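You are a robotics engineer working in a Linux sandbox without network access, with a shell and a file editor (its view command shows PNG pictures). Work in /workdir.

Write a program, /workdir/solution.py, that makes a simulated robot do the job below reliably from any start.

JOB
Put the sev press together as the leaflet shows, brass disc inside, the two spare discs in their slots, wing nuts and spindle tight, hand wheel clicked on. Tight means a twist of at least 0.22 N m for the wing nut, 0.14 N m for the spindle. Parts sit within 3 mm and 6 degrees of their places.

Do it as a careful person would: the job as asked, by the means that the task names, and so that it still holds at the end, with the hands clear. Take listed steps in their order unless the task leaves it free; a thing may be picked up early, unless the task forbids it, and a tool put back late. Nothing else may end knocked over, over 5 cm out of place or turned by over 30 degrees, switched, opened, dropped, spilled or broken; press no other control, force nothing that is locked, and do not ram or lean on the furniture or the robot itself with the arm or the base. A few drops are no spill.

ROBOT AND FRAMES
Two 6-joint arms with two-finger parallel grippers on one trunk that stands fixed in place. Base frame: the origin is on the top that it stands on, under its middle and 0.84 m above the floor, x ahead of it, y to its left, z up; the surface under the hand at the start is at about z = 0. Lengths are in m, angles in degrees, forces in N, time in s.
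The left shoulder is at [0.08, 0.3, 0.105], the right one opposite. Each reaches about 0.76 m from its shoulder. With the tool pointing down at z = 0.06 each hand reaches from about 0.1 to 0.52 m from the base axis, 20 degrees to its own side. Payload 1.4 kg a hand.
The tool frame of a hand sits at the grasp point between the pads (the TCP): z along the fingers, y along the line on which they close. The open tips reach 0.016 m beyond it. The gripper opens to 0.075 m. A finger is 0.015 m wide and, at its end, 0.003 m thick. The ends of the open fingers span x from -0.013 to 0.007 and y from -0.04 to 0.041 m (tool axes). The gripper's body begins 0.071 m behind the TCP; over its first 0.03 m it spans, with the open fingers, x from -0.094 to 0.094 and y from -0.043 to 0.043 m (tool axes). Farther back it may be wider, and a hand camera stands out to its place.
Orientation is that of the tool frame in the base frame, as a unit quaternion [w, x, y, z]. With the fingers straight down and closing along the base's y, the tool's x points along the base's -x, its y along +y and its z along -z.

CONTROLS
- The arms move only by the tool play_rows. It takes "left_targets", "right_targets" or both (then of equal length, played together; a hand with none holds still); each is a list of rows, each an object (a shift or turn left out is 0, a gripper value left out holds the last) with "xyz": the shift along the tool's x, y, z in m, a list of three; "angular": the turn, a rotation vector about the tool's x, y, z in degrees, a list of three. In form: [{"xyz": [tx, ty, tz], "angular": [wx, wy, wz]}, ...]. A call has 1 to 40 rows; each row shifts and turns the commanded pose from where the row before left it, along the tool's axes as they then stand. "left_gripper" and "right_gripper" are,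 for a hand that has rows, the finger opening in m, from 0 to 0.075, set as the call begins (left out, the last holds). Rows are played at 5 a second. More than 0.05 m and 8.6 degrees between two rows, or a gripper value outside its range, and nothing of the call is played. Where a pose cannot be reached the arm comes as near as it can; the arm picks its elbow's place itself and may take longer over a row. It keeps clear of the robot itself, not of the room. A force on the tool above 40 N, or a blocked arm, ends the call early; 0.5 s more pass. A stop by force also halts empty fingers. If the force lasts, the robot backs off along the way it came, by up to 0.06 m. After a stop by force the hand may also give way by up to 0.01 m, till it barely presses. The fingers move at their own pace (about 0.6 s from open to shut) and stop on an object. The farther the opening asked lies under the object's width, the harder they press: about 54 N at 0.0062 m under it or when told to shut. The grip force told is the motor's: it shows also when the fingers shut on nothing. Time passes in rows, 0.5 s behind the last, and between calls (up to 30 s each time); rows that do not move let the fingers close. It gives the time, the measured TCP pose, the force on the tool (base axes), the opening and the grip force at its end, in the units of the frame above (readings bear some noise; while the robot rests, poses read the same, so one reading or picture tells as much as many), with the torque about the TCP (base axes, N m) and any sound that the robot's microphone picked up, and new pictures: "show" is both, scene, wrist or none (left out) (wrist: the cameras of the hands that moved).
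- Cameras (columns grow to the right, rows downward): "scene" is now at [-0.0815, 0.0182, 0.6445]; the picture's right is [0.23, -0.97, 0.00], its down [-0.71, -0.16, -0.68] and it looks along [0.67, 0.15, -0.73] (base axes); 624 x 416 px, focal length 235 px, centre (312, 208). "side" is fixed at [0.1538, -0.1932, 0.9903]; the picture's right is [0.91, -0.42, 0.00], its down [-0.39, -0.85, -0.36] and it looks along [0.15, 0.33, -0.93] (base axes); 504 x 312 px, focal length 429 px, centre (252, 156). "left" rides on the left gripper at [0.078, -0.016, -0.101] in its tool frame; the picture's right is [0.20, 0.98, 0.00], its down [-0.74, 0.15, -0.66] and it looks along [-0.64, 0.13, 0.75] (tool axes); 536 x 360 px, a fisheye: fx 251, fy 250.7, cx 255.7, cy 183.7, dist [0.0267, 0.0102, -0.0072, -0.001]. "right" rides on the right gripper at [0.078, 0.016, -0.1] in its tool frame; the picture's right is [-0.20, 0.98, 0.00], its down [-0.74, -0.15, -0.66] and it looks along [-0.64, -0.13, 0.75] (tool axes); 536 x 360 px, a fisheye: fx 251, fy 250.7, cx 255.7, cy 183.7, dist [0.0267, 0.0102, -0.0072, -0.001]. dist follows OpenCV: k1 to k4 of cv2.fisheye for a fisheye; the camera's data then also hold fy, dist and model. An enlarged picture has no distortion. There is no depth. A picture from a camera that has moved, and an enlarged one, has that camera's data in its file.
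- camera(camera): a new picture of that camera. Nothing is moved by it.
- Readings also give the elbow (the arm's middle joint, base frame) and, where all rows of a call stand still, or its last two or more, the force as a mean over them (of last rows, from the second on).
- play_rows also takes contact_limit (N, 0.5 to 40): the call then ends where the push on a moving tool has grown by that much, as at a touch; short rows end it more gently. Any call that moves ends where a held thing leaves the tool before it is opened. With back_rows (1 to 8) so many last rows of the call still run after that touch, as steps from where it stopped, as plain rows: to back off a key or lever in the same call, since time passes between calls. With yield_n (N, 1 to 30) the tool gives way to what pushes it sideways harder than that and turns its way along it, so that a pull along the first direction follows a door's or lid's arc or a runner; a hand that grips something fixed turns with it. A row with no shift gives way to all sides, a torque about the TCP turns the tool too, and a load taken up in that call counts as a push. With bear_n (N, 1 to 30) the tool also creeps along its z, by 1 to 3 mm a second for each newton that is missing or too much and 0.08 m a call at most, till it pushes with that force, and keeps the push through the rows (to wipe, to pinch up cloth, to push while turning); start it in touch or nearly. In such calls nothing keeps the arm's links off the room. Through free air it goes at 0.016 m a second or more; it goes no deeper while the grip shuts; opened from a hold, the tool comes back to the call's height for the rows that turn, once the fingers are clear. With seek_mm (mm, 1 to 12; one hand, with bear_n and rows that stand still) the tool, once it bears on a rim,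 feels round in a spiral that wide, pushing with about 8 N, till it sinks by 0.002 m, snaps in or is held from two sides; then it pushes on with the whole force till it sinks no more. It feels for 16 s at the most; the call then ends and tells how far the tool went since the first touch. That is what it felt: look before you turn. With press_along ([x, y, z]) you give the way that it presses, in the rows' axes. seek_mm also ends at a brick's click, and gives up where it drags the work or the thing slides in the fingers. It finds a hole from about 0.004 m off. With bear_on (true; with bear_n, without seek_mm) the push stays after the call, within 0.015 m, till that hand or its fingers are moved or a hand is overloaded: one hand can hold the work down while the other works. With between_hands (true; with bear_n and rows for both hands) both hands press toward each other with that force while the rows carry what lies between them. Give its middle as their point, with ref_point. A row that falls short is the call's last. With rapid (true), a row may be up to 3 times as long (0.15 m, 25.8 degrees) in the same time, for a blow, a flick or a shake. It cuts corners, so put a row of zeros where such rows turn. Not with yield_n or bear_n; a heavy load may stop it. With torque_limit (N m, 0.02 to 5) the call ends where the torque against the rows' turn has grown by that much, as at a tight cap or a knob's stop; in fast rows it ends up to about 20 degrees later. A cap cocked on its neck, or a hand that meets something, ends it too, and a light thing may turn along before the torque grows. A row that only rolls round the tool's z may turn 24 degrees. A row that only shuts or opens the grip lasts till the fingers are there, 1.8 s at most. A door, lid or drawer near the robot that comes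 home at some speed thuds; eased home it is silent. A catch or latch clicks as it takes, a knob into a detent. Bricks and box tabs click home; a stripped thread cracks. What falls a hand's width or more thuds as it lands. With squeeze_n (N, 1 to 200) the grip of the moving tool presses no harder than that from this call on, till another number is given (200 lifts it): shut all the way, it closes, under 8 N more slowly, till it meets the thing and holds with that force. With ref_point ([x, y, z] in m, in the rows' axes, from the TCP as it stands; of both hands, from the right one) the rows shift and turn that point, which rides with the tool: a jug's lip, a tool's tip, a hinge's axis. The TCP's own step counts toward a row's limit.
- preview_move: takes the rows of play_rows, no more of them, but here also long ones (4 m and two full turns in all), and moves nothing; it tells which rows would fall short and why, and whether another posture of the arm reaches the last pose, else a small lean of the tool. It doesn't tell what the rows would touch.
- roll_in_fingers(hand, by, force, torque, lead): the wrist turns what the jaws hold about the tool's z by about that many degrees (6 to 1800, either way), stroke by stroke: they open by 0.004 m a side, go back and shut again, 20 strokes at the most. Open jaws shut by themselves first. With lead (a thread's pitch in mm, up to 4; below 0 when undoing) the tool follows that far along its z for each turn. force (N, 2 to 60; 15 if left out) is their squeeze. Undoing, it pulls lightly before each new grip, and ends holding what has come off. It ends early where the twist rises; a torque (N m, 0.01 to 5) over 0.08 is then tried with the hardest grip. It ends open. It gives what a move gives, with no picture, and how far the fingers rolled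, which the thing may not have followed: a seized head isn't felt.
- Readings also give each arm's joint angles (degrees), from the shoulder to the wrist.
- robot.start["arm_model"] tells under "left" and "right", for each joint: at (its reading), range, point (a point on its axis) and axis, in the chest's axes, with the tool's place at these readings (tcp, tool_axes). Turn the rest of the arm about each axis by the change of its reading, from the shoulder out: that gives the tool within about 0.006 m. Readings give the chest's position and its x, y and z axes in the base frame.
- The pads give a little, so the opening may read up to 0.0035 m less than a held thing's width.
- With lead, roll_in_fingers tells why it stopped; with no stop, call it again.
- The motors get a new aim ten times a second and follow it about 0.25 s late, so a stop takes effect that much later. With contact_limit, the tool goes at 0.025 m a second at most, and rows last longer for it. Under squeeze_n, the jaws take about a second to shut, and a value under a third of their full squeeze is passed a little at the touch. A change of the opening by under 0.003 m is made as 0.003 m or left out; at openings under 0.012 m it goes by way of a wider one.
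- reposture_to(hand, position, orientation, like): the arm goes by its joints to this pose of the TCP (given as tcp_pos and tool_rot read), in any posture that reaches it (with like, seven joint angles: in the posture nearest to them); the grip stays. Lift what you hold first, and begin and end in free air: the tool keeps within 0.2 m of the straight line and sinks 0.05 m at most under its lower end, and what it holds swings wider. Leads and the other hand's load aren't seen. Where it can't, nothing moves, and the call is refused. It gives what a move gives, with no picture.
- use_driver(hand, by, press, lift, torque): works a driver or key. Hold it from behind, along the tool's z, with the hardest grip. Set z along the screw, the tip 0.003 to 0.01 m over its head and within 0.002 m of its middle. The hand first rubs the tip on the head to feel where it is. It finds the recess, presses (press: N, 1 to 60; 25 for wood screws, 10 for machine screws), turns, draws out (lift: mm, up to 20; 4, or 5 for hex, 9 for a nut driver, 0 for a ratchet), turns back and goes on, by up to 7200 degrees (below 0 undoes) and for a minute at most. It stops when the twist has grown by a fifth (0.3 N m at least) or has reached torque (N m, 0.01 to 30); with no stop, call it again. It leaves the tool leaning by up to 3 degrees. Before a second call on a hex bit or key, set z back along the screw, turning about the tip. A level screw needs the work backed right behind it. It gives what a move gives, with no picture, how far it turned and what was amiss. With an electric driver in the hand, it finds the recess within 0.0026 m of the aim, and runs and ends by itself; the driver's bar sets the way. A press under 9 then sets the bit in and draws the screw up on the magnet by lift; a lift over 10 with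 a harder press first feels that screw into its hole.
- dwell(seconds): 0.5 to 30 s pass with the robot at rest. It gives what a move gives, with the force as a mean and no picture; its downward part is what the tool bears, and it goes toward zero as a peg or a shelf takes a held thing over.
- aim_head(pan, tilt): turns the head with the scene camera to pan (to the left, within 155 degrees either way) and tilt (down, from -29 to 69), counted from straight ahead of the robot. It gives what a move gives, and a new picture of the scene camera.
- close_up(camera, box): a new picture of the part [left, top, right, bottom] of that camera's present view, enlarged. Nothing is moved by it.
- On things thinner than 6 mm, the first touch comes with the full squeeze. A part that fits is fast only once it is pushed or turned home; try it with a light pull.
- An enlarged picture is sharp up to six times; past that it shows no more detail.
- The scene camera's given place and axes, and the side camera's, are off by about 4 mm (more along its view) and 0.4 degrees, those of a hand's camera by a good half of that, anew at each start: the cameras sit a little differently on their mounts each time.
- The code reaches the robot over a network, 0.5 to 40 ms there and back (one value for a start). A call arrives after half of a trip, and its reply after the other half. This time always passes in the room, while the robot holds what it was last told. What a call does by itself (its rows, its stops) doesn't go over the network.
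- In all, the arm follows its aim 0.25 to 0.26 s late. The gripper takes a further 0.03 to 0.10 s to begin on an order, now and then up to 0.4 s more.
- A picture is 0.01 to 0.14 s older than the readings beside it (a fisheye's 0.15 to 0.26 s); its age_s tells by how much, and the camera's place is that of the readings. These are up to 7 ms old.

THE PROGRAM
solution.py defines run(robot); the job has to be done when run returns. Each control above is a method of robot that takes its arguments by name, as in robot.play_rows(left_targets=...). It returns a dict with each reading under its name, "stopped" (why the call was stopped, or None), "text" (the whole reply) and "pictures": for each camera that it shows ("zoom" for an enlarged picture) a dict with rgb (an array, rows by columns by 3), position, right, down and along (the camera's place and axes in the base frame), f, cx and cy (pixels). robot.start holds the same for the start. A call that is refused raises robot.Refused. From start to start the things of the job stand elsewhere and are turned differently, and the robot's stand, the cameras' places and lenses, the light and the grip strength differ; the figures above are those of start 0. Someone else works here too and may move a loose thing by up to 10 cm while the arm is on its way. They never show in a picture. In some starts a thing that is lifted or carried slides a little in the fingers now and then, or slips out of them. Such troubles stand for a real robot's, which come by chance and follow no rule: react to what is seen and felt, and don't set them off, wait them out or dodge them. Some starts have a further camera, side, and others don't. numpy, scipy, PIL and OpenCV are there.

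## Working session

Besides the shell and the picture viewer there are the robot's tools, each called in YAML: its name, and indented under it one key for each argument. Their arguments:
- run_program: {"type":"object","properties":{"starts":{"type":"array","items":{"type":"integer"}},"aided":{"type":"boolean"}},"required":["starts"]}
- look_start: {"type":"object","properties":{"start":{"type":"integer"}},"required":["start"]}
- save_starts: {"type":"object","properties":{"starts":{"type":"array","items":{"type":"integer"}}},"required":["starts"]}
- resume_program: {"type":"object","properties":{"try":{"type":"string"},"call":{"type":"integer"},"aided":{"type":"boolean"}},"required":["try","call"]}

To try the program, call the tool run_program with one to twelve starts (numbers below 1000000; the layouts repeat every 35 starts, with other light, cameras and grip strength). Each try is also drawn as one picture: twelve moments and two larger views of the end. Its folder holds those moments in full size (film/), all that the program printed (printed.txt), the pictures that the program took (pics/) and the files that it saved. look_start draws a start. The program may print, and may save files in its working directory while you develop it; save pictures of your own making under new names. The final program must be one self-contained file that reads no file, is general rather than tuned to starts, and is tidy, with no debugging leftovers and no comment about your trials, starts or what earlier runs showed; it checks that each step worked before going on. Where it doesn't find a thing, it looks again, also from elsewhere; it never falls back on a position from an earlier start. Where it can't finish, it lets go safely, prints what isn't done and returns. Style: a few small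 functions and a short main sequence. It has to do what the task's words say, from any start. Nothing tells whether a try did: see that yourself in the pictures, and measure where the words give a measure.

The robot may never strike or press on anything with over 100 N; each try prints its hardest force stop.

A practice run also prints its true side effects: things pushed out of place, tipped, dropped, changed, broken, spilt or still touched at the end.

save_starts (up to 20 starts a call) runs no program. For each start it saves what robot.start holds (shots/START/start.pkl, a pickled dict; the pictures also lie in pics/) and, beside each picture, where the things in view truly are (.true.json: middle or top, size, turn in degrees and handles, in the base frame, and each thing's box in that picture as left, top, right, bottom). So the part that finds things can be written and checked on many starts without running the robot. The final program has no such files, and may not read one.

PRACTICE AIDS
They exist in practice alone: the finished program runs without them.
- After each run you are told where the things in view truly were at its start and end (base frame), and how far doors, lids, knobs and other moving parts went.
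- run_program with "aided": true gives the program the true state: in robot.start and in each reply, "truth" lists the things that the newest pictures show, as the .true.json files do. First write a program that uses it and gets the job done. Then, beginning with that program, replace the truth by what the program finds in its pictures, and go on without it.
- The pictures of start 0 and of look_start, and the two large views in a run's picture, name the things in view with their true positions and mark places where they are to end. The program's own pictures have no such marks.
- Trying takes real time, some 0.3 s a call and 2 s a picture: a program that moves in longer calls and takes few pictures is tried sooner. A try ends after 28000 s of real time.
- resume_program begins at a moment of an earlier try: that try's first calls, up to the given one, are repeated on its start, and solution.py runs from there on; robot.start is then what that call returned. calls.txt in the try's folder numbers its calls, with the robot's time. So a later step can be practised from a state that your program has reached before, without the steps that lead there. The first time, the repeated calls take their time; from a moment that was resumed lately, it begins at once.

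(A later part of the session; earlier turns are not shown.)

```bash
cd /workdir && cat hand.py
```

```text
from core import *

# ----------------------------------------------------------------- the kit

DOWN = np.diag([-1.0, 1, -1, 1])
CAMERA_BODY = [Solid(circle(19, 88, -18, 8), -131, -93), Solid(rect(-15, 88, -20, 6), -142, -112)]
MOTOR_ROOM = np.array([(0, 84, -45), (0, 50, -45), (0, 50, -45)])
MAT_TOP = 8
GIVE = 1.5
MAT = [Solid(rect(-166, 155, -111, 338), 0, MAT_TOP - GIVE)]
FLOUR_BOWL = [Solid(rect(-200, 400, -500, -150), 0, 90)]
STANDS = ([Solid(rect(x - half, x + half, y + side - 4, y + side + 4), 0, 17)
           for x, y, half, gap in ((37, 235, 29, 14), (37, 305, 23, 14), (115, 235, 25, 40), (115, 5, 25, 40))
           for side in (-gap, gap)]
          + [Solid(rect(14, 70, y - 7, y + 7), 0, 23) for y in (135, 175)]
          + [Solid(circle(radius, -35, y), 0, top) for y, radius, top in ((185, 12, 37), (245, 7, 22), (300, 7, 22))])
LEAFLET = [Solid(rect(185 + height / 4, 600, -60, 400), 0, height + 40) for height in range(0, 200, 40)]

# Each part's shape and its holder on the mat, where it is looked for first.
HOLDERS = {
    'bowl': ('bowl', -120, 295, 8), 'star disc': ('disc', 42, 135, 8), 'ribbon disc': ('disc', 42, 175, 8),
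    'first spacer': ('spacer', -35, 245, 8), 'second spacer': ('spacer', -35, 300, 8),
    'cradle': ('cradle', 115, 235, 16), 'brass disc': ('brass disc', 37, 305, 16), 'ring': ('ring', 37, 235, 16),
    'barrel': ('barrel', -120, 195, 8), 'piston': ('piston', -127, 118, 8), 'bridge': ('bridge', 115, 5, 16),
    'first nut': ('nut', -127, -25, 8), 'second nut': ('nut', -127, -75, 8),
    'spindle': ('spindle', -35, 185, 9), 'wheel': ('wheel', -127, 42, 8)}
STANDING, MOVED = (0.5, 0.5, 0.1, 0.1, 0.1, 0.3), (2, 2, 0.1, 0.1, 0.1, 3)
LOOSE = np.array([3, 3, 3, 8, 8, 8])
PRESENT, SURE = 0.33, 0.5
REACHES = (5, 4, 3, 2.5, 2, 1.5, 1.5)


def floor_at(name, pose):
    """The height at which a thing stands at this place: in its holder, on the mat or beside it."""
    floor = MAT_TOP if (MAT[0].planes @ (*pose[:2, 3], 1, 1) < 0).all() else 0
    if name == 'base':
        return floor - MAT_TOP
    return HOLDERS[name][3] if norm(pose[:2, 3] - HOLDERS[name][1:3]) < 12 else floor


def tool_pose(point, yaw, lean, tilt=0):
    """The tool at a point, turned by yaw, with its fingers swung forward by lean and to the left by tilt."""
    return frame(point, (0, 0, yaw)) @ frame(turn=(tilt, 0, 0)) @ frame(turn=(0, -lean, 0)) @ DOWN


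def above(pose, height):
    """The tool drawn up from a grip, in the plane of its pads."""
    up = np.array([0, 0, 1]) - pose[2, 1] * pose[:3, 1]
    return frame(height * up / norm(up)) @ pose


def cloud(shape, gap=5):
    """Points all over the surface of a shape."""
    points = []
    for solid in shape:
        ticks = [np.linspace(a, b, 2 + int((b - a) / gap)) for a, b in zip(solid.corners.min(0), solid.corners.max(0))]
        grid = np.stack(np.meshgrid(*ticks), -1).reshape(-1, 3)
        depth, *holes = ((grid @ planes[:, :3].T + planes[:, 3]).max(1) for planes in (solid.planes, *solid.holes))
        points += [grid[(depth < 0.5) & (depth > -gap) & (np.min([-depth, *holes], 0) > -0.5)], solid.corners]
    return np.concatenate(points)


class Obstacles:
    """A map of heights over the mat, with a margin round everything, against which poses of the hand are checked."""

    def __init__(self, scene, width, margin, without=()):
        self.kinematics, self.offsets, self.to_mat = scene.kinematics, scene.offsets, inv(scene.pose('mat'))
        carried = [name for name in scene.shape if scene.parent[name] == 'tool' and name != 'fingers']
        self.points = np.concatenate([cloud(gripper_shape(width) + gripper_shape(max(width - 15, 0)) + CAMERA_BODY)]
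                                     + [apply(scene.local[name], cloud(scene.shape[name])) for name in carried])
        self.heights = np.full((700, 700), -GIVE, np.float32)
        self.draw(apply(self.to_mat @ scene.pose(name), solid.corners) for name in scene.shape
                  if name not in ('fingers', 'mat', *carried, *without) for solid in scene.shape[name])
        disc = cv2.getStructuringElement(cv2.MORPH_ELLIPSE, (margin // 2 * 2 + 1,) * 2)
        self.heights = cv2.dilate(self.heights, disc) + margin * (self.heights > 0).astype(np.float32)
        self.draw(solid.corners for solid in MAT + FLOUR_BOWL + STANDS + LEAFLET)
        self.draw([apply(self.to_mat, at_height(rect(-500, 1500, scene.wall - margin / 2, 1500), 900))])

    def draw(self, things):
        for corners in things:
            layer = np.full_like(self.heights, -GIVE)
            outline = cv2.convexHull(np.rint(corners[:, 1::-1] / 2 + 300).astype(np.int32))
            cv2.fillConvexPoly(layer, outline, float(corners[:, 2].max()))
            self.heights = np.maximum(self.heights, layer)

    def clear(self, points):
        points = apply(self.to_mat, points)
        cells = np.rint(points[:, :2] / 2 + 300).astype(int).clip(0, 699)
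        return (points[:, 2] > self.heights[cells[:, 0], cells[:, 1]]).all()

    def clear_for(self, pose):
        return self.clear(apply(pose, self.points))

    def reached(self, poses):
        """Whether the arm reaches all the poses, with its joints clear."""
        angles = None
        for pose in poses:
            angles = self.kinematics.inverse(pose, angles)
            if angles is None:
                return False
            low, high = self.kinematics.range.T + self.offsets
            motors = self.kinematics.motors(angles)
            if ((angles < low + 1.5).any() or (angles > high - 1.5).any() or not self.clear(motors + MOTOR_ROOM)
                    or norm(apply(pose, CAMERA_BODY[0].centre) - self.kinematics.points[1]) < 80):
                return False
        return True

    def allows(self, poses):
        return all(map(self.clear_for, poses)) and self.reached(poses)


def detour(pose, chance):
    """A random pose above and behind a pose, partly turned toward an easy posture of the arm."""
    point = pose[:3, 3] + (chance.uniform(-80, 10), chance.uniform(-40, 20), 0)
    point[2] = chance.uniform(point[2], max(point[2], 270))
    easy = tool_pose(point, np.degrees(np.arctan2(point[1] - 300, point[0] - 60)), 35)
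    return frame(point - pose[:3, 3]) @ pose @ frame(turn=turn_of(inv(pose) @ easy) * min(1, chance.uniform(0, 1.3)))


def chained(stops, step):
    return [pose for a, b in zip(stops, stops[1:]) if apart(a, b) > 0.01 for pose in between(a, b, step)]


def route(scene, width, goal):
    """A short, free way from the tool's pose to the goal, as a list of stops. Only its ends may be tight."""
    start, chance = scene.pose('tool'), np.random.default_rng(0)
    ways = [[start, raised(start, a), raised(goal, b), goal] for a in (0, 40, 80, 120) for b in (0, 40, 80, 120)]
    ways += [[start, detour(start, chance), detour(goal, chance), goal] for _ in range(300)]
    ways.sort(key=lambda stops: sum(map(apart, stops, stops[1:])))
    for margin, end_margin in ((20, 5), (12, 3), (6, 0)):
        wide, tight = Obstacles(scene, width, margin), Obstacles(scene, width, end_margin)
        for stops in ways:
            poses = chained(stops, 12)
            ends = [min(apart(pose, start), apart(pose, goal)) for pose in poses]
            if (all((wide if end > 70 else tight).clear_for(pose) for pose, end in zip(poses, ends) if end > 15)
                    and wide.reached([pose for pose, end in zip(poses, ends) if end > 15])):
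                return stops[1:]
    raise Trouble('no free way')


class Hand:
    """The left arm with its camera. Poses are true poses in the room, as the scene knows them."""

    def __init__(self, robot):
        self.robot, self.held, self.grip, self.heard = robot, None, None, ''
        self.lost, self.before = set(), {}
        self.scene = Scene(Kinematics(robot.start), ['mat', 'base', *HOLDERS])
        self.note(robot.start)
        mount = inv(self.reading) @ Picture(robot.start['pictures']['left']).pose
        self.scene.put('camera', 'tool', mount, (1.3, 1.3, 2.5, 0.25, 0.25, 0.25))

    def note(self, reply):
        """Takes in new readings; what was learnt about the old posture fades with the way moved."""
        scene = self.scene
        self.reply, self.reading, self.width = reply, read_pose(reply), reply['left_grip_width'] * 1000
        self.aim, self.heard = self.reading, self.heard + str(reply.get('heard', ''))
        angles = scene.kinematics.inverse(self.reading, scene.angles)
        kept, slot = np.exp(-np.abs(angles - scene.angles).max() / 20), scene.slots['tool']
        scene.angles, scene.shape['fingers'] = angles, gripper_shape(self.width)
        scene.local['tool'] = frame(scene.local['tool'][:3, 3] * kept, turn_of(scene.local['tool']) * kept)
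        scene.cov[slot] *= kept
        scene.cov[:, slot] *= kept
        scene.doubt('tool', np.array([0.5, 0.5, 0.5, 0.3, 0.3, 0.3]) * np.sqrt(1 - kept ** 2))

    @property
    def pose(self):
        return self.scene.pose('tool')

    @property
    def shot(self):
        """The last picture, and the camera's pose over the mat."""
        return self.seen[0], inv(self.scene.pose('mat')) @ self.scene.pose('camera')

    def as_read(self, pose):
        """What the readings will tell when the tool truly is at this pose."""
        scene = self.scene
        angles = scene.kinematics.inverse(pose @ inv(scene.local['tool']), scene.angles)
        if angles is None:
            raise Trouble('out of reach')
        return scene.kinematics.forward(angles - scene.offsets)[0]

    def play(self, poses, width=None, rest=0, touching=False, wait=0, **options):
        """One row to each pose, between rows of waiting and of rest. Returns why it stopped early, or None.

        The arm is soft: in touch, its aim stays beyond where it has got to.
        """
        read = [self.aim] + [self.as_read(pose) for pose in poses]
        read[1:] = [pose for a, b in zip(read, read[1:]) for pose in between(a, b, 48, 8.5)]
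        steps = [inv(a) @ b for a, b in zip(read, read[1:])]
        rows = [{'xyz': list(step[:3, 3] / 1000), 'angular': list(turn_of(step))} for step in steps]
        rows = [{}] * wait + rows + [{}] * rest
        if width is not None:
            options['left_gripper'] = float(np.clip(width, 0, 75)) / 1000
        for first in range(0, len(rows), 40):
            self.note(self.robot.play_rows(left_targets=rows[first:first + 40], **options))
            self.check_hold()
            if self.reply['stopped'] or 'out of reach' in self.reply['text']:
                return self.reply['stopped'] or 'out of reach'
        if touching:
            self.aim = read[-1]

    def check_hold(self):
        if self.held and (self.width < 0.5 * self.grip.width or 'left the tool' in str(self.reply['stopped'])):
            self.lose(self.held)
            raise Slip('it has slipped from the fingers')

    def lose(self, name):
        """A lost part counts as standing below where it was last, till it is found."""
        last = inv(self.scene.pose('mat')) @ self.scene.pose(name)
        self.scene.put(name, 'mat', frame((*last[:2, 3], floor_at(name, last)), (0, 0, yaw_of(last))), MOVED)
        self.held = None
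        self.lost.add(name)

    def move(self, *stops, step=30, **options):
        return self.play(chained([self.pose @ inv(self.reading) @ self.aim, *stops], step), **options)

    def approach(self, goal, points, within=0.6, slack=1.0, tries=7):
        """Comes down on the goal in shrinking steps, steering the points (tool axes) to their places there."""
        middle = np.mean(points, 0)
        for _ in range(tries):
            miss = apply(goal, points) - apply(self.pose, points)
            step, turn = miss.mean(0), turn_of(inv(self.pose) @ goal)
            if norm(miss[:, :2], axis=1).max() < within and -slack < step[2] < 1 and norm(turn) < 1.2:
                return True
            step *= (0.9, 0.9, 0.6 * (step[2] < 0 or step[2] > 1))
            steer = 0.9 if norm(turn) > 0.6 or len(points) > 1 else 0
            self.move(frame(step) @ self.pose @ frame(middle, steer * turn) @ frame(-middle))
        return False

    def travel(self, goal, width=None):
        stopped = self.move(*route(self.scene, max(self.width, width or 0), goal), width=width, rest=1)
        if stopped and (stopped != 'out of reach' or apart(self.pose, goal) > 20):
            raise Trouble(stopped)

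    def pictures(self, *spots):
        """The hand camera's picture, and an enlarged one round each (point, radius)."""
        taken = [Picture(self.robot.camera(camera='left')['pictures']['left'])]
        for point, radius in spots:
            seen = apply(inv(self.scene.pose('camera')), point)
            half = np.clip(radius * taken[0].focal / norm(seen), 40, 150)
            centre = taken[0].project(seen).clip(half, taken[0].size - half)
            box = np.r_[centre - half, centre + half].astype(int).tolist()
            taken.append(Picture(self.robot.close_up(camera='left', box=box)['pictures']['zoom']))
        return taken

    def look(self, *spots, reaches=REACHES):
        """Takes pictures and brings the scene up to date. Returns how well each body fits."""
        scene, self.seen = self.scene, self.pictures(*spots)
        names = [name for name in scene.shape if name != 'fingers']
        if self.held:
            scene.hunt(self.seen[0], self.held, self.grip.axes)
        moves = scene.chain('camera')[1][3:]
        unsure = np.sqrt(np.linalg.eigvalsh(moves @ scene.cov @ moves.T).max())
        if unsure > 0.8:
            scene.aim_camera(self.seen[0], names, min(3 * unsure, 8))
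            reaches = (8, 6, *reaches)
        self.fits = scene.update(self.seen, names, reaches)
        return self.fits

    def choose(self, name, poses, sigma):
        """Of several guesses at a body's pose on its parent, keeps the one that fits the last pictures best."""
        def fits(scene, pose):
            scene.put(name, scene.parent[name], pose, sigma)
            return scene.update(self.seen, [name], REACHES)

        best = max(poses, key=lambda pose: fits(deepcopy(self.scene), pose).get(name, 0))
        self.fits.update(fits(self.scene, best))


def find_kit(hand):
    """Finds the mat and the base with the head camera, turning the head if they don't show."""
    scene, data = hand.scene, hand.robot.start['pictures']['scene']
    for pan in (15, 35, -5, None):
        picture = Picture(data)
        score, pose = max(search(picture, picture.pose, SHAPES['base'][:1] + SHAPES['mat'], frame((360, 120, 0)), 200,
                                 range(-21, 22, 3), 4), key=lambda fit: fit[0])
        if score > 0.45:
            break
        if pan is None:
            raise Trouble('the press base is not in sight')
        data = hand.robot.aim_head(pan=pan, tilt=50)['pictures']['scene']
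    scene.put('mat', None, pose, (10, 10, 0.5, 0.1, 0.1, 1.5))
    scene.put('base', 'mat', np.eye(4), STANDING)
    scene.shape.update(mat=SHAPES['mat'], base=SHAPES['base'])
    scene.wall = apply(pose, SHAPES['mat'][0].corners)[:, 1].max()
    for name, (kind, *place) in HOLDERS.items():
        scene.put(name, 'mat', frame(place), STANDING)
        scene.shape[name] = SHAPES[kind]


def gauge_camera(hand):
    """Learns how the camera sits on the hand from the outline of the open fingers."""
    scene = hand.scene
    shapes, scene.shape = scene.shape, {'fingers': finger_outline(hand.width)}
    scene.update(hand.pictures((apply(hand.pose, (0, 0, 5)), 60)), ['fingers'], (10, 8, 6, 4, 3, 2, 1.5, 1.5))
    scene.shape = shapes


def find_wall(hand):
    """The side wall runs along x beyond the mat. Where its foot doesn't show, it counts as touching the mat."""
    scene, picture = hand.scene, hand.seen[0]
    view, corners = inv(scene.pose('camera')), apply(scene.pose('mat'), SHAPES['mat'][0].corners)
    along, across = np.arange(-60, 200, 2) + corners[:, 0].min(), np.arange(6, 90) + corners[:, 1].max()
    lines = apply(view, np.stack([*np.meshgrid(along, across), np.zeros((len(across), len(along)))], -1))
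    scores = picture.agreement(lines, picture.normals(lines[30], np.tile(view[:3, 0], (len(along), 1))))
    scene.wall = across[scores.argmax()] - 2 if scores.max() > 0.4 else across[0]


VIEWS = [((-100, 140, 180), -20, 10), ((-70, 240, 165), 0, 3), ((-90, 10, 150), -65, 8)]


def view_from(hand, view, width=None):
    hand.travel(hand.scene.pose('mat') @ tool_pose(*view), width)
    return hand.look()


def survey(hand):
    """Looks over the kit from several sides, which also gauges the arm."""
    hand.look()
    view_from(hand, VIEWS[1])
    find_wall(hand)
    view_from(hand, VIEWS[0])
    view_from(hand, VIEWS[2])
```

```bash
cd /workdir && head -c 28000 skills.py
```

```text
from hand import *

# --------------------------------------------------------- finding and taking


class Grip:
    """How a part is taken: a point of the part goes to a spot of the pads, as seen at the part's seat.

    It fits again after a turn of the part by period. At the seat, the part is turned by turn.
    """

    def __init__(self, point, yaw, lean, width, spot=(0, 8), tilt=0, squeeze=30, period=10):
        self.point, self.width, self.squeeze, self.period = np.array(point, float), width, squeeze, period
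        self.spot, self.turn = np.array([spot[0], 0, spot[1]], float), 0
        self.axes = frame(point, (0, 0, yaw))
        self.tool = tool_pose(point, yaw, lean, tilt) @ frame(-self.spot)


GRIPS = {
    'bowl': Grip((-30, 8, 19), -105, 0, 4, spot=(-3, 8), tilt=15),
    'disc': Grip((0, 0, 40), 0, 0, 3, period=180),
    'spacer': Grip((0, 0, 43), -30, 38, 19.7, spot=(0, 9)),
    'cradle': Grip((-19.8, -19.8, 12.5), -45, 31, 3.4, spot=(2.3, 11.3), squeeze=45, period=180),
    'brass disc': Grip((0, 0, 1.5), -90, 37, 51, spot=(2, 11), squeeze=20),
    'ring': Grip((0, 23.5, 2), 0, 17, 4, spot=(1, 11), squeeze=15, period=90),
    'barrel': Grip((0, 0, 58), -40, 18, 51),
    'piston': Grip((0, 0, 47), -40, 26, 14, spot=(0, 10)),
    'bridge': Grip((0, 0, 14), -62, 27, 25.8, spot=(2, 13), period=180),
    'nut': Grip((0, 0, 7), 0, 28, 14.4, spot=(2, 13), period=180),
    'spindle': Grip((0, 0, 39), -10, 30, 26.7, spot=(0, 9), period=30),
    'wheel': Grip((0, 0, 16), -35, 30, 45, spot=(0, 9), period=45),
}
# For parts that have fallen over or lie awkwardly.
LEANS = (20, 35, 50, 60, 70, 80, 90, 105, 5, -15, -30, -45)
SPARE_GRIPS = {
    'bowl': [Grip((-30, 8, 19), -105, lean, 4, spot=(-1, 9), tilt=15) for lean in (0, 15, -15, 30)],
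    'disc': [Grip((0, 0, 40), 0, lean, 3) for lean in (0, 20, -20)]
    + [Grip((0, 0, 25.5), 90, lean, 51, spot=spot) for spot in ((0, 9), (-2.5, 12.3)) for lean in LEANS[:6]],
    'spacer': [Grip((0, 0, z), 0, lean, 19.7, spot=(0, 10)) for z in (40, 28) for lean in LEANS],
    'cradle': [Grip((-19.8, side * 19.8, 12.5), side * 45, lean, 3.4, spot=(2.3, 11.3), squeeze=45, period=180)
               for side in (-1, 1) for lean in (31, 20, 40)],
    'brass disc': [Grip((0, 0, 1.5), -90, lean, 51, spot=(3, 12), squeeze=20) for lean in (15, 25, 37)],
    'ring': [Grip((0, 23.5, 2), 0, lean, 4, spot=(3, 12.5), squeeze=15) for lean in (17, 25)],
    'barrel': [Grip((0, 0, 52), 0, lean, 51) for lean in LEANS],
    'piston': [Grip((0, 0, 47), 0, lean, 14, spot=(0, 10)) for lean in LEANS],
    'bridge': [Grip((0, 0, 14), yaw, lean, 25.8, spot=(2, 13), period=180) for yaw in range(-90, 91, 20) for lean in LEANS[:2]],
    'nut': [Grip((0, 0, 7), 0, lean, 14.4, spot=(2, 13), period=180) for lean in LEANS[:4]]
    + [Grip((0, 0, 14), 90, lean, 34.4, spot=(0, 11.5), period=180) for lean in LEANS],
    'spindle': [Grip((0, 0, 39), 0, lean, 26.7, spot=(0, 9), period=30) for lean in LEANS],
    'wheel': [Grip((0, 0, 16), 0, lean, 45, spot=(0, 9), period=45) for lean in LEANS],
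}
TWO_SIDED, LONG, FLAT = ('disc', 'spacer', 'brass disc', 'ring', 'barrel'), ('cradle', 'bridge'), ('brass disc', 'ring')


def kind_of(name):
    return HOLDERS[name][0]


def grip_of(name):
    return GRIPS[kind_of(name)]


def middle_of(kind):
    """The axes at a part's middle, with z along its own axis."""
    heights = np.concatenate([solid.corners[:, 2] for solid in SHAPES[kind]])
    return raised(UPRIGHT if kind == 'disc' else np.eye(4), (heights.min() + heights.max()) / 2)


def likenesses(kind, period):
    """The turns that leave a part looking the same."""
    return [middle_of(kind) @ frame(turn=(flip, 0, 0)) @ spin(turn) @ inv(middle_of(kind))
            for flip in ((0, 180) if kind in TWO_SIDED else (0,)) for turn in range(0, 360, period)]


def spot_on(scene, name):
    """The middle and the radius of an enlarged picture of a body."""
    corners = np.concatenate([solid.corners for solid in scene.shape[name]])
    centre = (corners.min(0) + corners.max(0)) / 2
    return apply(scene.pose(name), centre), norm(corners - centre, axis=1).max() + 12


def standing_guesses(hand, name, yaws):
    """The likeliest places, round its last one, where a missed thing may stand."""
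    scene, was = hand.scene, hand.scene.local[name]
    taken = [scene.local[other][:2, 3] for other in HOLDERS
             if other != name and scene.parent[other] == 'mat' and hand.fits.get(other, 0) > PRESENT]
    floors = {floor_at(name, frame(place)) for place in ((0, 0, 0), (999, 0, 0), HOLDERS.get(name, (0,) * 4)[1:])}
    centres = [frame((*was[:2, 3], floor), (0, 0, yaw_of(was))) for floor in floors]
    return best_of([(score, pose) for centre in centres for score, pose in search(*hand.shot, scene.shape[name], centre, 110, yaws)
                    if abs(floor_at(name, pose) - pose[2, 3]) < 1 and all(norm(pose[:2, 3] - place) > 15 for place in taken)], 4)


def yaws_of(scene, name):
    period = grip_of(name).period if name in HOLDERS else 60
    return np.arange(-period / 2, period / 2, max(3, 300 / spot_on(scene, name)[1])) if period > 45 else (0,)


def fit_at(hand, name, pose, sigma):
    hand.scene.put(name, 'mat', pose, sigma)
    return hand.look(spot_on(hand.scene, name)).get(name, 0)


def find_standing(hand, name):
    """Looks for a missed thing in enlarged pictures: in its old place, shifted, and also turned. Whether it is found."""
    scene, was = hand.scene, hand.scene.local[name]
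    if fit_at(hand, name, was, STANDING) > PRESENT:
        return True
    for yaws in ((0,), yaws_of(scene, name)):
        tried = [(fit_at(hand, name, pose, MOVED), scene.local[name]) for pose in standing_guesses(hand, name, yaws)]
        fit, pose = max(tried, key=lambda item: item[0], default=(0, was))
        scene.put(name, 'mat', pose if fit > SURE else was, STANDING)
        if fit > SURE:
            return True
    return False


def attitudes(kind):
    """Poses of a part that cover the ways in which it may lie, with its middle over the origin."""
    corners = np.concatenate([solid.corners for solid in SHAPES[kind]])
    step = np.clip(800 / norm(np.ptp(corners, axis=0)), 10, 20)
    rolls = range(-42, 43, 6) if kind in LONG else range(0, 180, 20) if kind == 'nut' else [0]
    for tilt in np.arange(0, 35 if kind in LONG else 95 if kind in TWO_SIDED else 130, step):
        for way, roll in product(np.linspace(0, 360, 1 + int(360 * np.sin(np.radians(tilt)) / step), endpoint=False), rolls):
            pose = spin(way) @ frame(turn=(0, tilt, 0)) @ spin(roll - way) @ inv(middle_of(kind))
            yield raised(pose, -apply(pose, corners)[:, 2].min())


def fallen_guesses(hand, name):
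    """The likeliest poses of a lost part, on the mat or up on the press, where the view has changed since it was seen."""
    scene, found = hand.scene, []
    changes = Changes(*hand.shot, *hand.before[name], (scene.shape['fingers'], inv(scene.local['camera'])))
    surface, poses = cloud(scene.shape[name], 3), list(attitudes(kind_of(name)))
    for ray, level in product(changes.spots(scene.local[name][:3, 3], 4), (MAT_TOP, 22, 50, 78, 105, 130, 155)):
        x, y, _ = changes.on_level(ray, level + 12)
        if level == MAT_TOP or abs(x) < 70 and abs(y) < 90:
            found += [changes.match(scene.shape[name], surface, frame((x, y, level)) @ pose) for pose in poses]
    return best_of([fit for fit in found if fit[0] > 15], 16)


def weigh(name, pose, shots):
    """Fits a guess to the pictures from several views. Returns how much edge bears it out, its fit and its pose."""
    for loose in (1, 0.4):
        sigma, middle, cov, counts, fits = loose * LOOSE, middle_of(kind_of(name)), None, [], []
        for scene, pictures in shots:
            scene, slot = deepcopy(scene), scene.slots[name]
            scene.put(name, 'mat', pose, sigma, middle)
            scene.cov[slot, slot] = scene.cov[slot, slot] if cov is None else cov
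            fits.append(scene.update(pictures, [name], REACHES).get(name, 0))
            counts.append(len(scene.visible_edges(pictures[0], [name], 2).get(name, [()])[0]))
            pose, cov = scene.local[name], scene.cov[slot, slot] + 0.1 * np.eye(6)
    return np.dot(counts, np.subtract(fits, 0.35)), np.dot(counts, fits) / (sum(counts) + 10), pose


def find_lost(hand, name):
    """Looks for a lost part from all views: in its holder, in its seat, standing elsewhere or fallen over."""
    scene, shots = hand.scene, []
    poses = [frame(HOLDERS[name][1:]), scene.local['base'] @ SEATS[name].at(SEATS[name].pose[2, 3] + 4 * (kind_of(name) in THREADS))]
    was, shape = scene.local[name], scene.shape[name]
    for view in VIEWS:
        view_from(hand, view, 20)
        poses += standing_guesses(hand, name, yaws_of(scene, name))[:2]
        if view is VIEWS[0] and name in hand.before:
            poses[:0] = fallen_guesses(hand, name)
        places = [scene.pose('mat') @ frame((pose @ middle_of(kind_of(name)))[:3, 3]) for pose in poses]
        spots = [(place[:3, 3], spot_on(scene, name)[1] + 15) for place in best_of([(0, place) for place in places], 5)]
        shots.append((deepcopy(scene), hand.pictures(*spots)))
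    _, fit, pose = max((weigh(name, pose, shots) for pose in poses), key=lambda result: result[0])
    if fit < SURE:
        raise Trouble(f'the {name} is not in sight')
    scene.put(name, 'mat', pose, LOOSE / 4, middle_of(kind_of(name)))
    hand.lost.discard(name)


def locate(hand, name):
    """Makes sure from above where the base and the loose parts stand; for this part, also from other sides."""
    scene = hand.scene
    scene.doubt('base', (0.3, 0.3, 0, 0, 0, 0.2))
    for view in VIEWS:
        fits = view_from(hand, view, 20)
        loose = [thing for thing in HOLDERS if scene.parent[thing] == 'mat' and thing not in hand.lost]
        if view is VIEWS[0]:
            hand.before.update({thing: hand.shot for thing in loose if fits.get(thing, 0) > PRESENT and in_holder(scene, thing)})
        missed = [thing for thing in ('base', *loose) if fits.get(thing, thing != name) < PRESENT and not find_standing(hand, thing)]
        if name not in missed and 'base' not in missed:
            break
    if 'base' in missed:
        raise Trouble('the base is not in sight')
    if name in missed:
        hand.lose(name)
    if name in hand.lost:
        find_lost(hand, name)


def in_holder(scene, name):
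    return norm(scene.local[name][:3, 3] - HOLDERS[name][1:]) < 5


def seat_turn(scene, name, grip):
    """The turn of a part at its seat that leaves the most room for the hand with this grip, or None."""
    seat, kind = SEATS[name], kind_of(name)
    turns = sorted(range(0, 360, 360 if kind in FLAT else 180 if kind in LONG or kind == 'disc' else 15),
                   key=lambda turn: abs(yaw_of(seat.pose @ spin(turn) @ grip.axes) + 35))
    for margin in (4, 0):
        obstacles = Obstacles(scene, grip.width + 8, margin, without=[name])
        for turn in turns:
            if obstacles.allows([scene.pose('base') @ seat.at(z) @ spin(turn) @ grip.tool for z in (seat.release, seat.entry, seat.clear)]):
                return turn
    return None


def choose_grip(scene, name):
    """The grip with the most room for the hand, the usual one if possible, and the turn of the part at which it fits."""
    kind, part = kind_of(name), scene.pose(name)
    for grips in ([GRIPS[kind]], SPARE_GRIPS[kind]):
        for margin, grip in product((14, 9, 5, 2, 0), grips):
            obstacles = Obstacles(scene, min(grip.width + 16, 75), margin, without=[name])
            for same in sorted(likenesses(kind, grip.period), key=lambda same: norm(turn_of(part @ same @ grip.axes))):
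                tool = part @ same @ grip.tool
                if abs(tool[2, 1]) < 0.8 and obstacles.allows([above(tool, height) for height in (0, 20, 45)]):
                    grip.turn = 0 if grip is GRIPS[kind] else seat_turn(scene, name, grip)
                    if grip.turn is not None:
                        return grip, same
                    break
    raise Trouble(f'no room to take the {name}')


def see(hand, name):
    if hand.look(spot_on(hand.scene, name)).get(name, 0) < PRESENT:
        hand.lost.add(name)
        raise Trouble(f'the {name} is not where it was thought to be')


def grasp(hand, name):
    scene = hand.scene
    grip, same = choose_grip(scene, name)
    opening = min(grip.width + 16, 75)
    scene.doubt(name, STANDING)
    hand.travel(above(scene.pose(name) @ same @ grip.tool, 45), opening)
    see(hand, name)
    hand.move(above(scene.pose(name) @ same @ grip.tool, 12), step=12, rest=1)
    see(hand, name)
    hand.approach(scene.pose(name) @ same @ grip.tool, [grip.spot], 0.7, 0.7)
    hand.play([], width=0, rest=4, squeeze_n=grip.squeeze)
    if not 0.5 * grip.width < hand.width < grip.width + 2.5:
        hand.play([], width=opening, rest=2)
        raise Trouble(f'the fingers have missed the {name}')
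    hand.held, hand.grip, hand.taken_at = name, grip, scene.pose(name) @ same
    held = inv(hand.pose) @ hand.taken_at
    held[1, 3] -= apply(held, grip.point)[1]
    scene.put(name, 'tool', held, np.array([0.4, 0.3, 0.4, 0.7, 1.5, 1]) * (1 if grip is grip_of(name) else 3), grip.axes)
    hand.look(spot_on(scene, name))


def release(hand):
    """Stops pressing and opens the fingers a little."""
    hand.move(hand.pose, touching=True)
    hand.held = None
    hand.play([], width=hand.grip.width + 8, rest=2, touching=True)


def put_back(hand):
    scene, name = hand.scene, hand.held
    goal = hand.taken_at @ inv(scene.local[name])
    hand.travel(raised(goal, 45))
    hand.look(spot_on(scene, name))
    for height in (28, 14, 1):
        hand.approach(raised(hand.taken_at @ inv(scene.local[name]), height), [scene.local[name][:3, 3]])
    hand.move(raised(hand.pose, -3), touching=True)
    release(hand)
    scene.put(name, 'mat', inv(scene.pose('mat')) @ hand.taken_at, MOVED)


# ------------------------------------------------------------------- placing

class Seat:
    """Where a part ends on the base. Heights of its foot: clear of all, where it starts in, where it is let go."""

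    def __init__(self, x, y, z, clear, entry, release, yaw=0, tilt=0, keys=((0, 0, 0),)):
        self.pose, self.clear, self.entry, self.release = frame((x, y, z), (0, 0, yaw)), clear, entry, release
        self.tilt, self.keys = frame(turn=(tilt, 0, 0)), np.array(keys, float)

    def at(self, height):
        return raised(self.pose, height - self.pose[2, 3]) @ self.tilt


HOLES = ((0, POST_Y, 0), (0, -POST_Y, 0))
# In the order of the leaflet.
SEATS = {
    'bowl': Seat(0, 0, 22, 45, 24, 22),
    'star disc': Seat(-49, 32, 22, 48, 35, 22, yaw=-90, tilt=2),
    'ribbon disc': Seat(-49, -32, 22, 48, 35, 22, yaw=-90, tilt=2),
    'first spacer': Seat(0, -POST_Y, 22, 186, 155, 44),
    'second spacer': Seat(0, POST_Y, 22, 186, 155, 44),
    'cradle': Seat(0, 0, 72, 186, 155, 73, keys=HOLES),
    'brass disc': Seat(0, 0, 77.6, 115, 99, 94.5, tilt=18),
    'ring': Seat(0, 0, 80.6, 111, 99, 92, tilt=15),
    'barrel': Seat(0, 0, 83.7, 105, 90.5, 83.7),
    'piston': Seat(0, 0, 80.6, 167, 153, 99),
    'bridge': Seat(0, 0, 155, 188, 176.5, 155, keys=HOLES),
    'first nut': Seat(0, POST_Y, 163.3, 190, 176, 169, yaw=10),
    'second nut': Seat(0, -POST_Y, 163.3, 190, 176, 169, yaw=-10),
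    'spindle': Seat(0, 0, 143.5, 185, 173, 153.5),
    'wheel': Seat(0, 0, 191.3, 218, 204, 193),
}


def on_base(scene, name):
    return inv(scene.pose('base')) @ scene.pose(name)


def holding_at(hand, height):
    """The tool's pose that puts the held part in line with its seat, its foot at this height."""
    scene = hand.scene
    return scene.pose('base') @ SEATS[hand.held].at(height) @ spin(hand.grip.turn) @ inv(scene.local[hand.held])


def line_up(hand, name, height, within=0.5, aside=(0, 0)):
    scene = hand.scene
    hand.approach(frame((*aside, 0)) @ holding_at(hand, height), apply(scene.local[name], SEATS[name].keys), within)


def look_at_seat(hand, name):
    scene, seat = hand.scene, SEATS[name]
    return hand.look(spot_on(scene, name), (apply(scene.pose('base') @ seat.at(seat.entry), seat.keys[0]), 30))


def bring(hand, name):
    """Lifts the held part and carries it over its seat."""
    scene, seat = hand.scene, SEATS[name]
    hand.move(raised(hand.pose, 45), step=12)
    hand.travel(holding_at(hand, seat.clear))
    scene.doubt(name, (0.5, 0.2, 0.5, 0.3, 1, 0.5), hand.grip.axes)
    look_at_seat(hand, name)
    line_up(hand, name, seat.clear - 4, 1.3)


def press_in(hand, name, direction):
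    """Presses the lined-up part down; if it catches on the rim, slides it to and fro there. Whether it went in."""
    scene, seat, start = hand.scene, SEATS[name], hand.pose
    side = apply(spin(direction), (5, 0, 0))
    sweep = [frame(k * side) @ raised(start, -6) for k in (0, -1, 1, 0)]
    for stops in ([], sweep):
        hand.move(*stops, raised(start, -12), step=2, touching=True, rest=1)
        if on_base(scene, name)[2, 3] < max(seat.entry - 4, (seat.entry + seat.release) / 2):
            return True
    return False


def insert(hand, name):
    """Lines the held part up over the rim of its seat and lowers it in; if it catches, lifts it and tries again."""
    scene, seat = hand.scene, SEATS[name]
    for count in range(10):
        hand.move(holding_at(hand, seat.entry + 8), step=6)
        look_at_seat(hand, name)
        line_up(hand, name, seat.entry + 2, aside=apply(spin(137 * count), (0.5 * np.sqrt(count), 0, 0))[:2])
        if press_in(hand, name, yaw_of(scene.pose(name) @ hand.grip.axes) + 60 * count):
            hand.move(holding_at(hand, seat.release - 3), step=8, touching=True, rest=1)
            return
        scene.doubt(name, (0.2, 0.1, 0.2, 0.3, 0.7, 0.3), hand.grip.axes)
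    hand.move(holding_at(hand, seat.clear), step=8)
    raise Trouble(f'the {name} does not go in')


def dip(hand, name):
    """A flat part as wide as the cup goes in with its far edge first, up to the cup's wall."""
    scene, seat = hand.scene, SEATS[name]
    hand.move(holding_at(hand, seat.entry + 4), step=6)
    look_at_seat(hand, name)
    line_up(hand, name, seat.release, aside=(0, 1))
    hand.move(frame((0, -3, 0)) @ hand.pose, touching=True, rest=1)


def seated(hand, name):
    """Looks whether the part sits in its seat."""
    scene, seat = hand.scene, SEATS[name]
    scene.put(name, 'base', seat.pose, (1, 1, 0.5, 1.5, 1.5, 2))
    fit = hand.look(spot_on(scene, name)).get(name, 0)
    off = inv(seat.pose) @ on_base(scene, name)
    return fit > PRESENT and norm(off[:2, 3]) < 2.8 and abs(off[2, 3]) < 2.5 and norm(turn_of(off)[:2]) < 5.5


def check_seat(hand, name):
    """Lifts the empty hand and looks at the part in its seat, in doubt also from other sides."""
    hand.move(raised(hand.pose, 25), step=8, rest=1)
    for view in (None, *VIEWS):
        if view:
            view_from(hand, view)
        if seated(hand, name):
            return
    hand.lose(name)
    raise Trouble(f'the {name} does not sit right')


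def click_on(hand, name):
    """Presses the held part straight down, harder and harder, till it clicks."""
    scene, start, hand.heard = hand.scene, hand.pose, ''
    angles, point = scene.angles + scene.offsets, scene.pose(name)[:3, 3]
    hand.play([], width=0, rest=2, squeeze_n=55, touching=True)
    for force in range(8, 41, 4):
        if 'snap' not in hand.heard:
            hand.move(scene.kinematics.pressing(angles, point, force) @ scene.local['tool'], step=4, rest=1, touching=True)
    hand.move(start, step=8, rest=1, touching=True)
    if 'snap' not in hand.heard:
        hand.move(holding_at(hand, SEATS[name].clear), step=8)
        raise Trouble(f'the {name} does not click on')


# ------------------------------------------------------------------ screwing

# Pitch, the turn after which a grip fits again, the opening that clears the part, and the torque to reach.
THREADS = {'nut': (1, 90, 46, 0.4), 'spindle': (1.5, 30, 40, 0.3)}
THREADED = (0.15, 0.15, 0.6, 0.3, 0.3, 5)


def tool_yaw(hand):
    return yaw_of(hand.pose @ spin(90)) - 90


def round_axis(scene, name, yaw, sink=0):
    """The tool's pose, at any yaw in the room, in the grip of a screw that stands in its thread."""
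    grip = grip_of(name)
    return frame(scene.pose(name)[:3, 3] - (0, 0, sink), (0, 0, yaw - yaw_of(grip.axes))) @ grip.tool


def swing(hand, name, start, end, sink=0, **options):
    yaws = np.linspace(start, end, 1 + int(np.ceil(abs(end - start) / 8)))[1:]
    return hand.play([round_axis(hand.scene, name, yaw, sink) for yaw in yaws], **options)


def twist(hand, name, end, sink):
    """Grips the screw and turns it to the end of the stroke, in small steps where it resists. Whether it is tight."""
    torque = THREADS[kind_of(name)][3]
    stopped = swing(hand, name, tool_yaw(hand), end, sink, width=0, squeeze_n=45, wait=1, rest=1, touching=True,
                    torque_limit=0.6 * torque)
    felt = [hand.reply['left_wrist_torque'][2]]
    if stopped or felt[0] > 0.5 * torque:
        for yaw in np.arange(tool_yaw(hand), end - 8, -4):
            swing(hand, name, yaw, yaw - 4, sink, rest=2, touching=True)
            felt.append(hand.reply['left_wrist_torque'][2])
            if min(felt[-2:]) > torque:
                return True
    return False


def in_thread(scene, name, height, yaw):
    pose = frame((*SEATS[name].pose[:2, 3], height), (0, 0, yaw - yaw_of(scene.pose('base'))))
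    scene.put(name, 'base', pose, THREADED)


def follow_screw(hand, name):
    """Looks how far the screw has got; it may have lagged behind the fingers, or stand at another height."""
    expected = hand.scene.local[name]
    hand.look(spot_on(hand.scene, name))
    if kind_of(name) == 'nut':
        hand.choose(name, [expected @ spin(lag) for lag in range(0, 40, 8)], THREADED)
    if hand.fits.get(name, 0) < PRESENT + 0.1:
        hand.choose(name, [raised(expected, rise) @ spin(lag) for rise in range(-8, 9, 2) for lag in (0, 12, 24)], THREADED)
    if hand.fits.get(name, 0) < PRESENT - 0.1:
        raise Trouble(f'the {name} is not in its thread')


def screw_down(hand, name):
    """Turns the screw down in strokes about the direction from the shoulder, where the wrist has most room."""
    scene, seat = hand.scene, SEATS[name]
    pitch, period, opening, _ = THREADS[kind_of(name)]
    x, y, _ = scene.pose(name)[:3, 3] - scene.kinematics.points[0]
    middle, hand.held = np.degrees(np.arctan2(y, x)), None
    in_thread(scene, name, on_base(scene, name)[2, 3], yaw_of(scene.pose(name)))
    for _ in range(60):
        start, height = tool_yaw(hand), on_base(scene, name)[2, 3]
        tight = twist(hand, name, middle - 47, 2.5 if height > seat.release - 1 else 0.5)
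        turn = tool_yaw(hand) - start
        in_thread(scene, name, height + pitch * turn / 360, yaw_of(scene.pose(name)) + turn)
        swing(hand, name, tool_yaw(hand), middle + 44, width=opening, wait=1, rest=1)
        follow_screw(hand, name)
        if tight and on_base(scene, name)[2, 3] < seat.pose[2, 3] + 2:
            hand.move(raised(hand.pose, 25), step=8)
            return
        yaw = middle + 57 - (middle + 57 - yaw_of(scene.pose(name) @ hand.grip.axes)) % period
        if abs(yaw - tool_yaw(hand)) > 5:
            swing(hand, name, tool_yaw(hand), yaw)
        hand.approach(round_axis(scene, name, tool_yaw(hand)), [hand.grip.spot], 1.5, 1.5, 3)
    raise Trouble(f'the {name} does not get tight')


# ------------------------------------------------------------------- the job

def mount(hand, name):
    kind = kind_of(name)
    locate(hand, name)
    pick(hand, name)
    bring(hand, name)
    if kind in THREADS:
        insert(hand, name)
        screw_down(hand, name)
        return
    with suppress(Slip):
        (dip if kind in ('brass disc', 'ring') else insert)(hand, name)
        if kind == 'wheel':
            click_on(hand, name)
        release(hand)
    check_seat(hand, name)


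def back_off(hand):
    """Sets down what the hand holds where it was taken, and lifts the hand."""
    with suppress(Trouble, hand.robot.Refused):
        if hand.held:
            put_back(hand)
    with suppress(Trouble, hand.robot.Refused):
        if not Obstacles(hand.scene, hand.width, 14).clear_for(hand.pose):
            hand.move(raised(hand.pose, 40), step=10)


def persist(hand, name, tries=4):
    for left in reversed(range(tries)):
        try:
            return mount(hand, name)
        except (Trouble, hand.robot.Refused) as trouble:
            print(f'{name}: {trouble}')
            back_off(hand)
            if not left or hand.held:
                raise


def run(robot):
    hand, left = Hand(robot), list(SEATS)
    try:
        find_kit(hand)
        gauge_camera(hand)
        survey(hand)
        while left:
            persist(hand, left[0])
            left.pop(0)
        view_from(hand, VIEWS[0])
    except (Trouble, robot.Refused) as trouble:
        print(f'Stopped: {trouble}.')
    print('Not done: ' + ', '.join(left) if left else 'The press is put together.')
```

```bash
cd /workdir && cat dbg.py && cat drops.py && cat t43.py && cat t44.py && cat build.py && cat solution.py
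```

```text
# development helpers: overlays, truth comparison, saving state
import pickle, time, sys, os
import hand as H
import skills as K
from skills import *
from mont import mont
np.set_printoptions(precision=2,suppress=True,linewidth=200)
N=[0]; T0=time.time(); CUR=[None]
def overlay(scene,pic,names=None):
    im=pic.data['rgb'][...,::-1].copy(); im=cv2.convertScaleAbs(im,alpha=max(1,95/im.mean()))
    view=inv(scene.pose('camera'))
    for n,(P,_) in scene.visible_edges(pic,names or list(k for k in scene.shape if k!='fingers'),5).items():
        for u,v in (pic.project(apply(view@scene.pose(n),P))-.5).round().astype(int): im[v,u]=(255,0,255)
    return im
def rel(scene,name,to='base'):
    E=inv(scene.pose(to))@scene.pose(name); return np.r_[E[:3,3],turn_of(E)]
def vec(E): return np.r_[E[:3,3],turn_of(E)]
def state(hand):
    return pickle.dumps({k:v for k,v in vars(hand).items() if k not in('robot','seen','reply')})
def log(*a): print(*a,file=open('trace.txt','a'))
def fmt(v,n=1): return '['+' '.join(f'{x:.{n}f}' for x in v)+']'
_look=Hand.look; _play=Hand.play
def look(self,*a,**k):
    before=state(self); p0=self.pose; f=_look(self,*a,**k); N[0]+=1; os.makedirs('ov',exist_ok=True); S=self.scene; n=CUR[0]
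    pickle.dump(dict(before=before,pics=[p.data for p in self.seen],kw=k),open(f'ov/{N[0]:03d}.pkl','wb'))
    who=sys._getframe(1).f_code.co_name; who=sys._getframe(2).f_code.co_name if who in('see','look_at_seat','fit_at','seated') else who
    print(f"look {N[0]} {who} t={self.reply['time']:.0f} d={vec(inv(p0)@self.pose)}",' '.join(f'{n[:3]+n[-2:]}:{v*100:.0f}' for n,v in sorted(f.items())),file=open('looks.txt','a'))
    if n: log(f"   look {N[0]} {who} {n} fit {f.get(n,0):.2f} base {f.get('base',0):.2f} at {fmt(rel(S,n))}", f"inhand {fmt(np.r_[apply(S.local[n],K.grip_of(n).point)-K.grip_of(n).spot,turn_of(S.local[n]@K.grip_of(n).tool)])}" if S.parent[n]=='tool' else '')
    return f
def play(self,poses,width=None,rest=0,**k):
    st='RAISED'
    try: st=_play(self,poses,width,rest,**k)
    finally:
        S=self.scene; r=self.reply; n=self.held or 'tool'
        who=sys._getframe(1).f_code.co_name; who=sys._getframe(2).f_code.co_name if who in('move','swing') else who
        log(f"#{self.robot.n} t{r['time']:.0f} {who} n{len(poses)} {n} {fmt(rel(S,n))} miss {fmt((self.pose-poses[-1])[:3,3]) if len(poses) else ''} w{self.width:.1f}/{r['left_grip_force']:.0f} F{fmt(r['left_wrist_force'])} Tz{r['left_wrist_torque'][2]}",(st or '')[:60],r['stopped'] if st=='RAISED' else '',r.get('heard',''))
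    if st and 'torque grew' not in st: print('STOP',self.robot.n,st[:90])
    return st
class Proxy:
    def __init__(s,r,n=0): s.r=r; s.n=n; s.truth=None; s.start=r.start; s.Refused=r.Refused
    def __getattr__(s,k):
        def f(**a):
            s.n+=1; r=getattr(s.r,k)(**a)
            if r.get('truth') and k=='camera': s.truth=r['truth']
            return r
        return f
def checkpoint(h,name):
    CUR[0]=name; pickle.dump((h.robot.n,N[0],state(h)),open(f'ck_{name}.pkl','wb')); log('=====',name,h.robot.n,f'real {time.time()-T0:.0f}')
def restore(robot,path):
    n,N[0],st=pickle.load(open(path,'rb')); h=Hand.__new__(Hand); h.lost=set(); vars(h).update(pickle.loads(st)); h.robot=Proxy(robot,n); h.reply=robot.start
    for k in HOLDERS: h.scene.shape[k]=SHAPES[HOLDERS[k][0]]
    return h
_persist=K.persist
def persist(h,name):
    checkpoint(h,name); _persist(h,name); line=f"{name} #{h.robot.n} t{h.reply['time']:.0f} {fmt(rel(h.scene,name))} {h.fits.get(name,0):.2f}"; log('DONE',line)
    if h.robot.truth: log('TRUTH',[(t['name'],t['centre'],t['foot_top_z'],t['tilt']) for t in h.robot.truth if t.get('tilt')])
def install():
    Hand.look=look; Hand.play=play; K.persist=persist
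def go(robot,FROM=None,FIRST='bowl',LAST='wheel'):
    install()
    if not FROM and LAST=='wheel': return K.run(Proxy(robot))
    if FROM: h=restore(robot,f'/workdir/runs/{FROM}/ck_{FIRST}.pkl')
    else: h=Hand(Proxy(robot)); find_kit(h); gauge_camera(h); survey(h)
    L=list(SEATS)
    try:
        for n in L[L.index(FIRST):L.index(LAST)+1]: persist(h,n)
    except Trouble as t: return print('FAILED',n,t)
    checkpoint(h,L[min(L.index(LAST)+1,14)])
# practice only: let parts go on the way and record how they come to rest
import dbg
from dbg import *
TRUE={'bowl':'catch bowl','star disc':'steel star disc','ribbon disc':'copper ribbon disc','first spacer':'black spacer','second spacer':'black spacer','cradle':'disc cradle','brass disc':'brass sev disc','ring':'red sealing ring','barrel':'brass barrel','piston':'piston','bridge':'top bridge','first nut':'wing nut','second nut':'wing nut','spindle':'spindle','wheel':'black hand wheel'}
def truth(h,name):
    h.robot.camera(camera='scene'); T=h.robot.truth or []
    return [(np.round(apply(inv(h.scene.pose('mat')),np.array(t['centre'])*1000)).tolist(),t['tilt'],t['yaw']) for t in T if t['name']==TRUE[name]]
def go(robot):
    install(); h=Hand(Proxy(robot)); find_kit(h); gauge_camera(h); survey(h); S=h.scene
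    seed=int(os.getcwd().split('start')[-1]); R=np.random.default_rng(seed)
    mv=Hand.move
    for name in list(SEATS)[seed%2::2]:
        checkpoint(h,name); low=R.random()<.4
        def move(self,*st,**k):
            if self.held and sys._getframe(1).f_code.co_name=='pick' and low: return mv(self,raised(self.pose,R.uniform(15,45)),step=12)
            return mv(self,*st,**k)
        Hand.move=move
        try:
            view_from(h,VIEWS[0],20); pick(h,name); Hand.move=mv
            if not low:
                P=chained([h.pose,*route(S,h.width,holding_at(S,name,SEATS[name].clear))],30); k=R.integers(1,len(P)); h.play(P[:k]); P=P[k:k+1]
            else: P=[raised(h.pose,5)]
            at=rel(S,name)[:3]; h.lose(name); h.play(P,width=h.width+14,rest=8); h.move(raised(h.pose,20))
            del S.shape[name]; n0=N[0]+1
            for v in VIEWS[::-1]: view_from(h,v,20); pickle.dump((state(h),h.seen[0].data),open(f'drop_{name}_{VIEWS.index(v)}.pkl','wb'))
            t=truth(h,name); pickle.dump(t,open(f'drop_{name}_t.pkl','wb')); print(name,'from',fmt(at,0),'->',*t)
        except Trouble as e: print(name,'X',e); Hand.move=mv; back_off(h)
# feasibility of grips for fallen parts on the flat mat
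from t26 import *
import sys,time,skills
REST={'star disc':[(0,0)],'ribbon disc':[(0,0)],'first spacer':[(90,0)],'cradle':[(0,0)],'brass disc':[(0,0)],'ring':[(0,0)],'barrel':[(90,0)],'piston':[(90,0),(109,0)],'first nut':[(0,0),(92,72)],'spindle':[(90,0)],'wheel':[(37,0)]}
R=np.random.default_rng(0)
for name in sys.argv[1:] or REST:
    kind=kind_of(name); C=np.concatenate([s.corners for s in SHAPES[kind]]); out=[]; t=time.time()
    while len(out)<14:
        i=R.integers(35); S=sc(name,i); tilt,roll=REST[name][len(out)%len(REST[name])]; way=R.uniform(0,360) if kind not in LONG else R.uniform(-20,20)
        P=spin(way)@frame(turn=(0,tilt,0))@spin(roll)@inv(middle_of(kind)); k=R.uniform(0,1.2)
        xy=np.array(HOLDERS[name][1:3])*(1-k)+k*np.array([-40,0])+R.normal(0,30,2); P=frame((*xy,8-apply(P,C)[:,2].min()))@P
        O=Obstacles(S,20,0,[name])
        if not O.clear(apply(S.pose('mat')@P,cloud(SHAPES[kind]))): continue
        S.put(name,'mat',P,STANDING)
        try:
            g,same=choose_grip(S,name); T=S.pose(name)@same@g.tool; m=max([m for m in (14,9,5,2,0) if Obstacles(S,min(g.width+16,75),m,[name]).clear_for(T)])
            out.append('std' if g is GRIPS[kind] else f"{np.degrees(np.arctan2(*((inv(g.axes)@g.tool)[[0,2],2]*(1,-1)))):.0f}t{g.turn}m{m}")
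        except Trouble: out.append(f'NO({xy[0]:.0f},{xy[1]:.0f})')
    print(name,f'{(time.time()-t)/14:.0f}s',*out,flush=True)
from t26 import *
import sys
def why(O,poses):
    out=''
    for T in poses:
        if not O.clear_for(T): out+='c'; continue
        q=O.kinematics.inverse(T)
        if q is None: out+='i'; continue
        lo,hi=O.kinematics.range.T+O.offsets
        if ((q<lo+1.5)|(q>hi-1.5)).any(): out+=str(np.flatnonzero((q<lo+1.5)|(q>hi-1.5))[0]+1); continue
        m=O.kinematics.motors(q)+MOTOR_ROOM
        bad=[k for k in range(3) if not O.clear(m[k:k+1])]
        out+='EVW'[bad[0]] if bad else '.' if O.reached([T]) else 's'
    return out
def lean(g): return np.degrees(np.arctan2(*((inv(g.axes)@g.tool)[[0,2],2]*(1,-1))))
if __name__=='__main__':
 for name in sys.argv[1:]:
  for i in (0,2):
    S=sc(name,i); seat=SEATS[name]; print(name,i)
    for g in SPARE_GRIPS[kind_of(name)][-12:]:
        if 5<=lean(g)<45: continue
        O=Obstacles(S,g.width+8,0,[name]); y0=yaw_of(seat.pose@g.axes)
        print(f'{lean(g):4.0f}',*[why(O,[S.pose('base')@seat.at(z)@spin(t-y0)@g.tool for z in (seat.release,seat.entry,seat.clear)]) for t in ((0,180) if 'disc' in name else range(-165,181,15))])
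import re,sys
core=open('core.py').read()
rest=[re.sub(r'^from \w+ import \*\n','',open(f).read(),flags=re.M).strip('\n') for f in ('hand.py','skills.py')]
text=core.rstrip('\n')+'\n\n\n'+'\n\n\n'.join(rest)+'\n'
open(sys.argv[1] if len(sys.argv)>1 else 'solution.py','w').write(text)
print(len(text.splitlines()),'lines')
import sys; sys.path.insert(0,'/workdir')
def run(robot):
    import drops; drops.go(robot)
```

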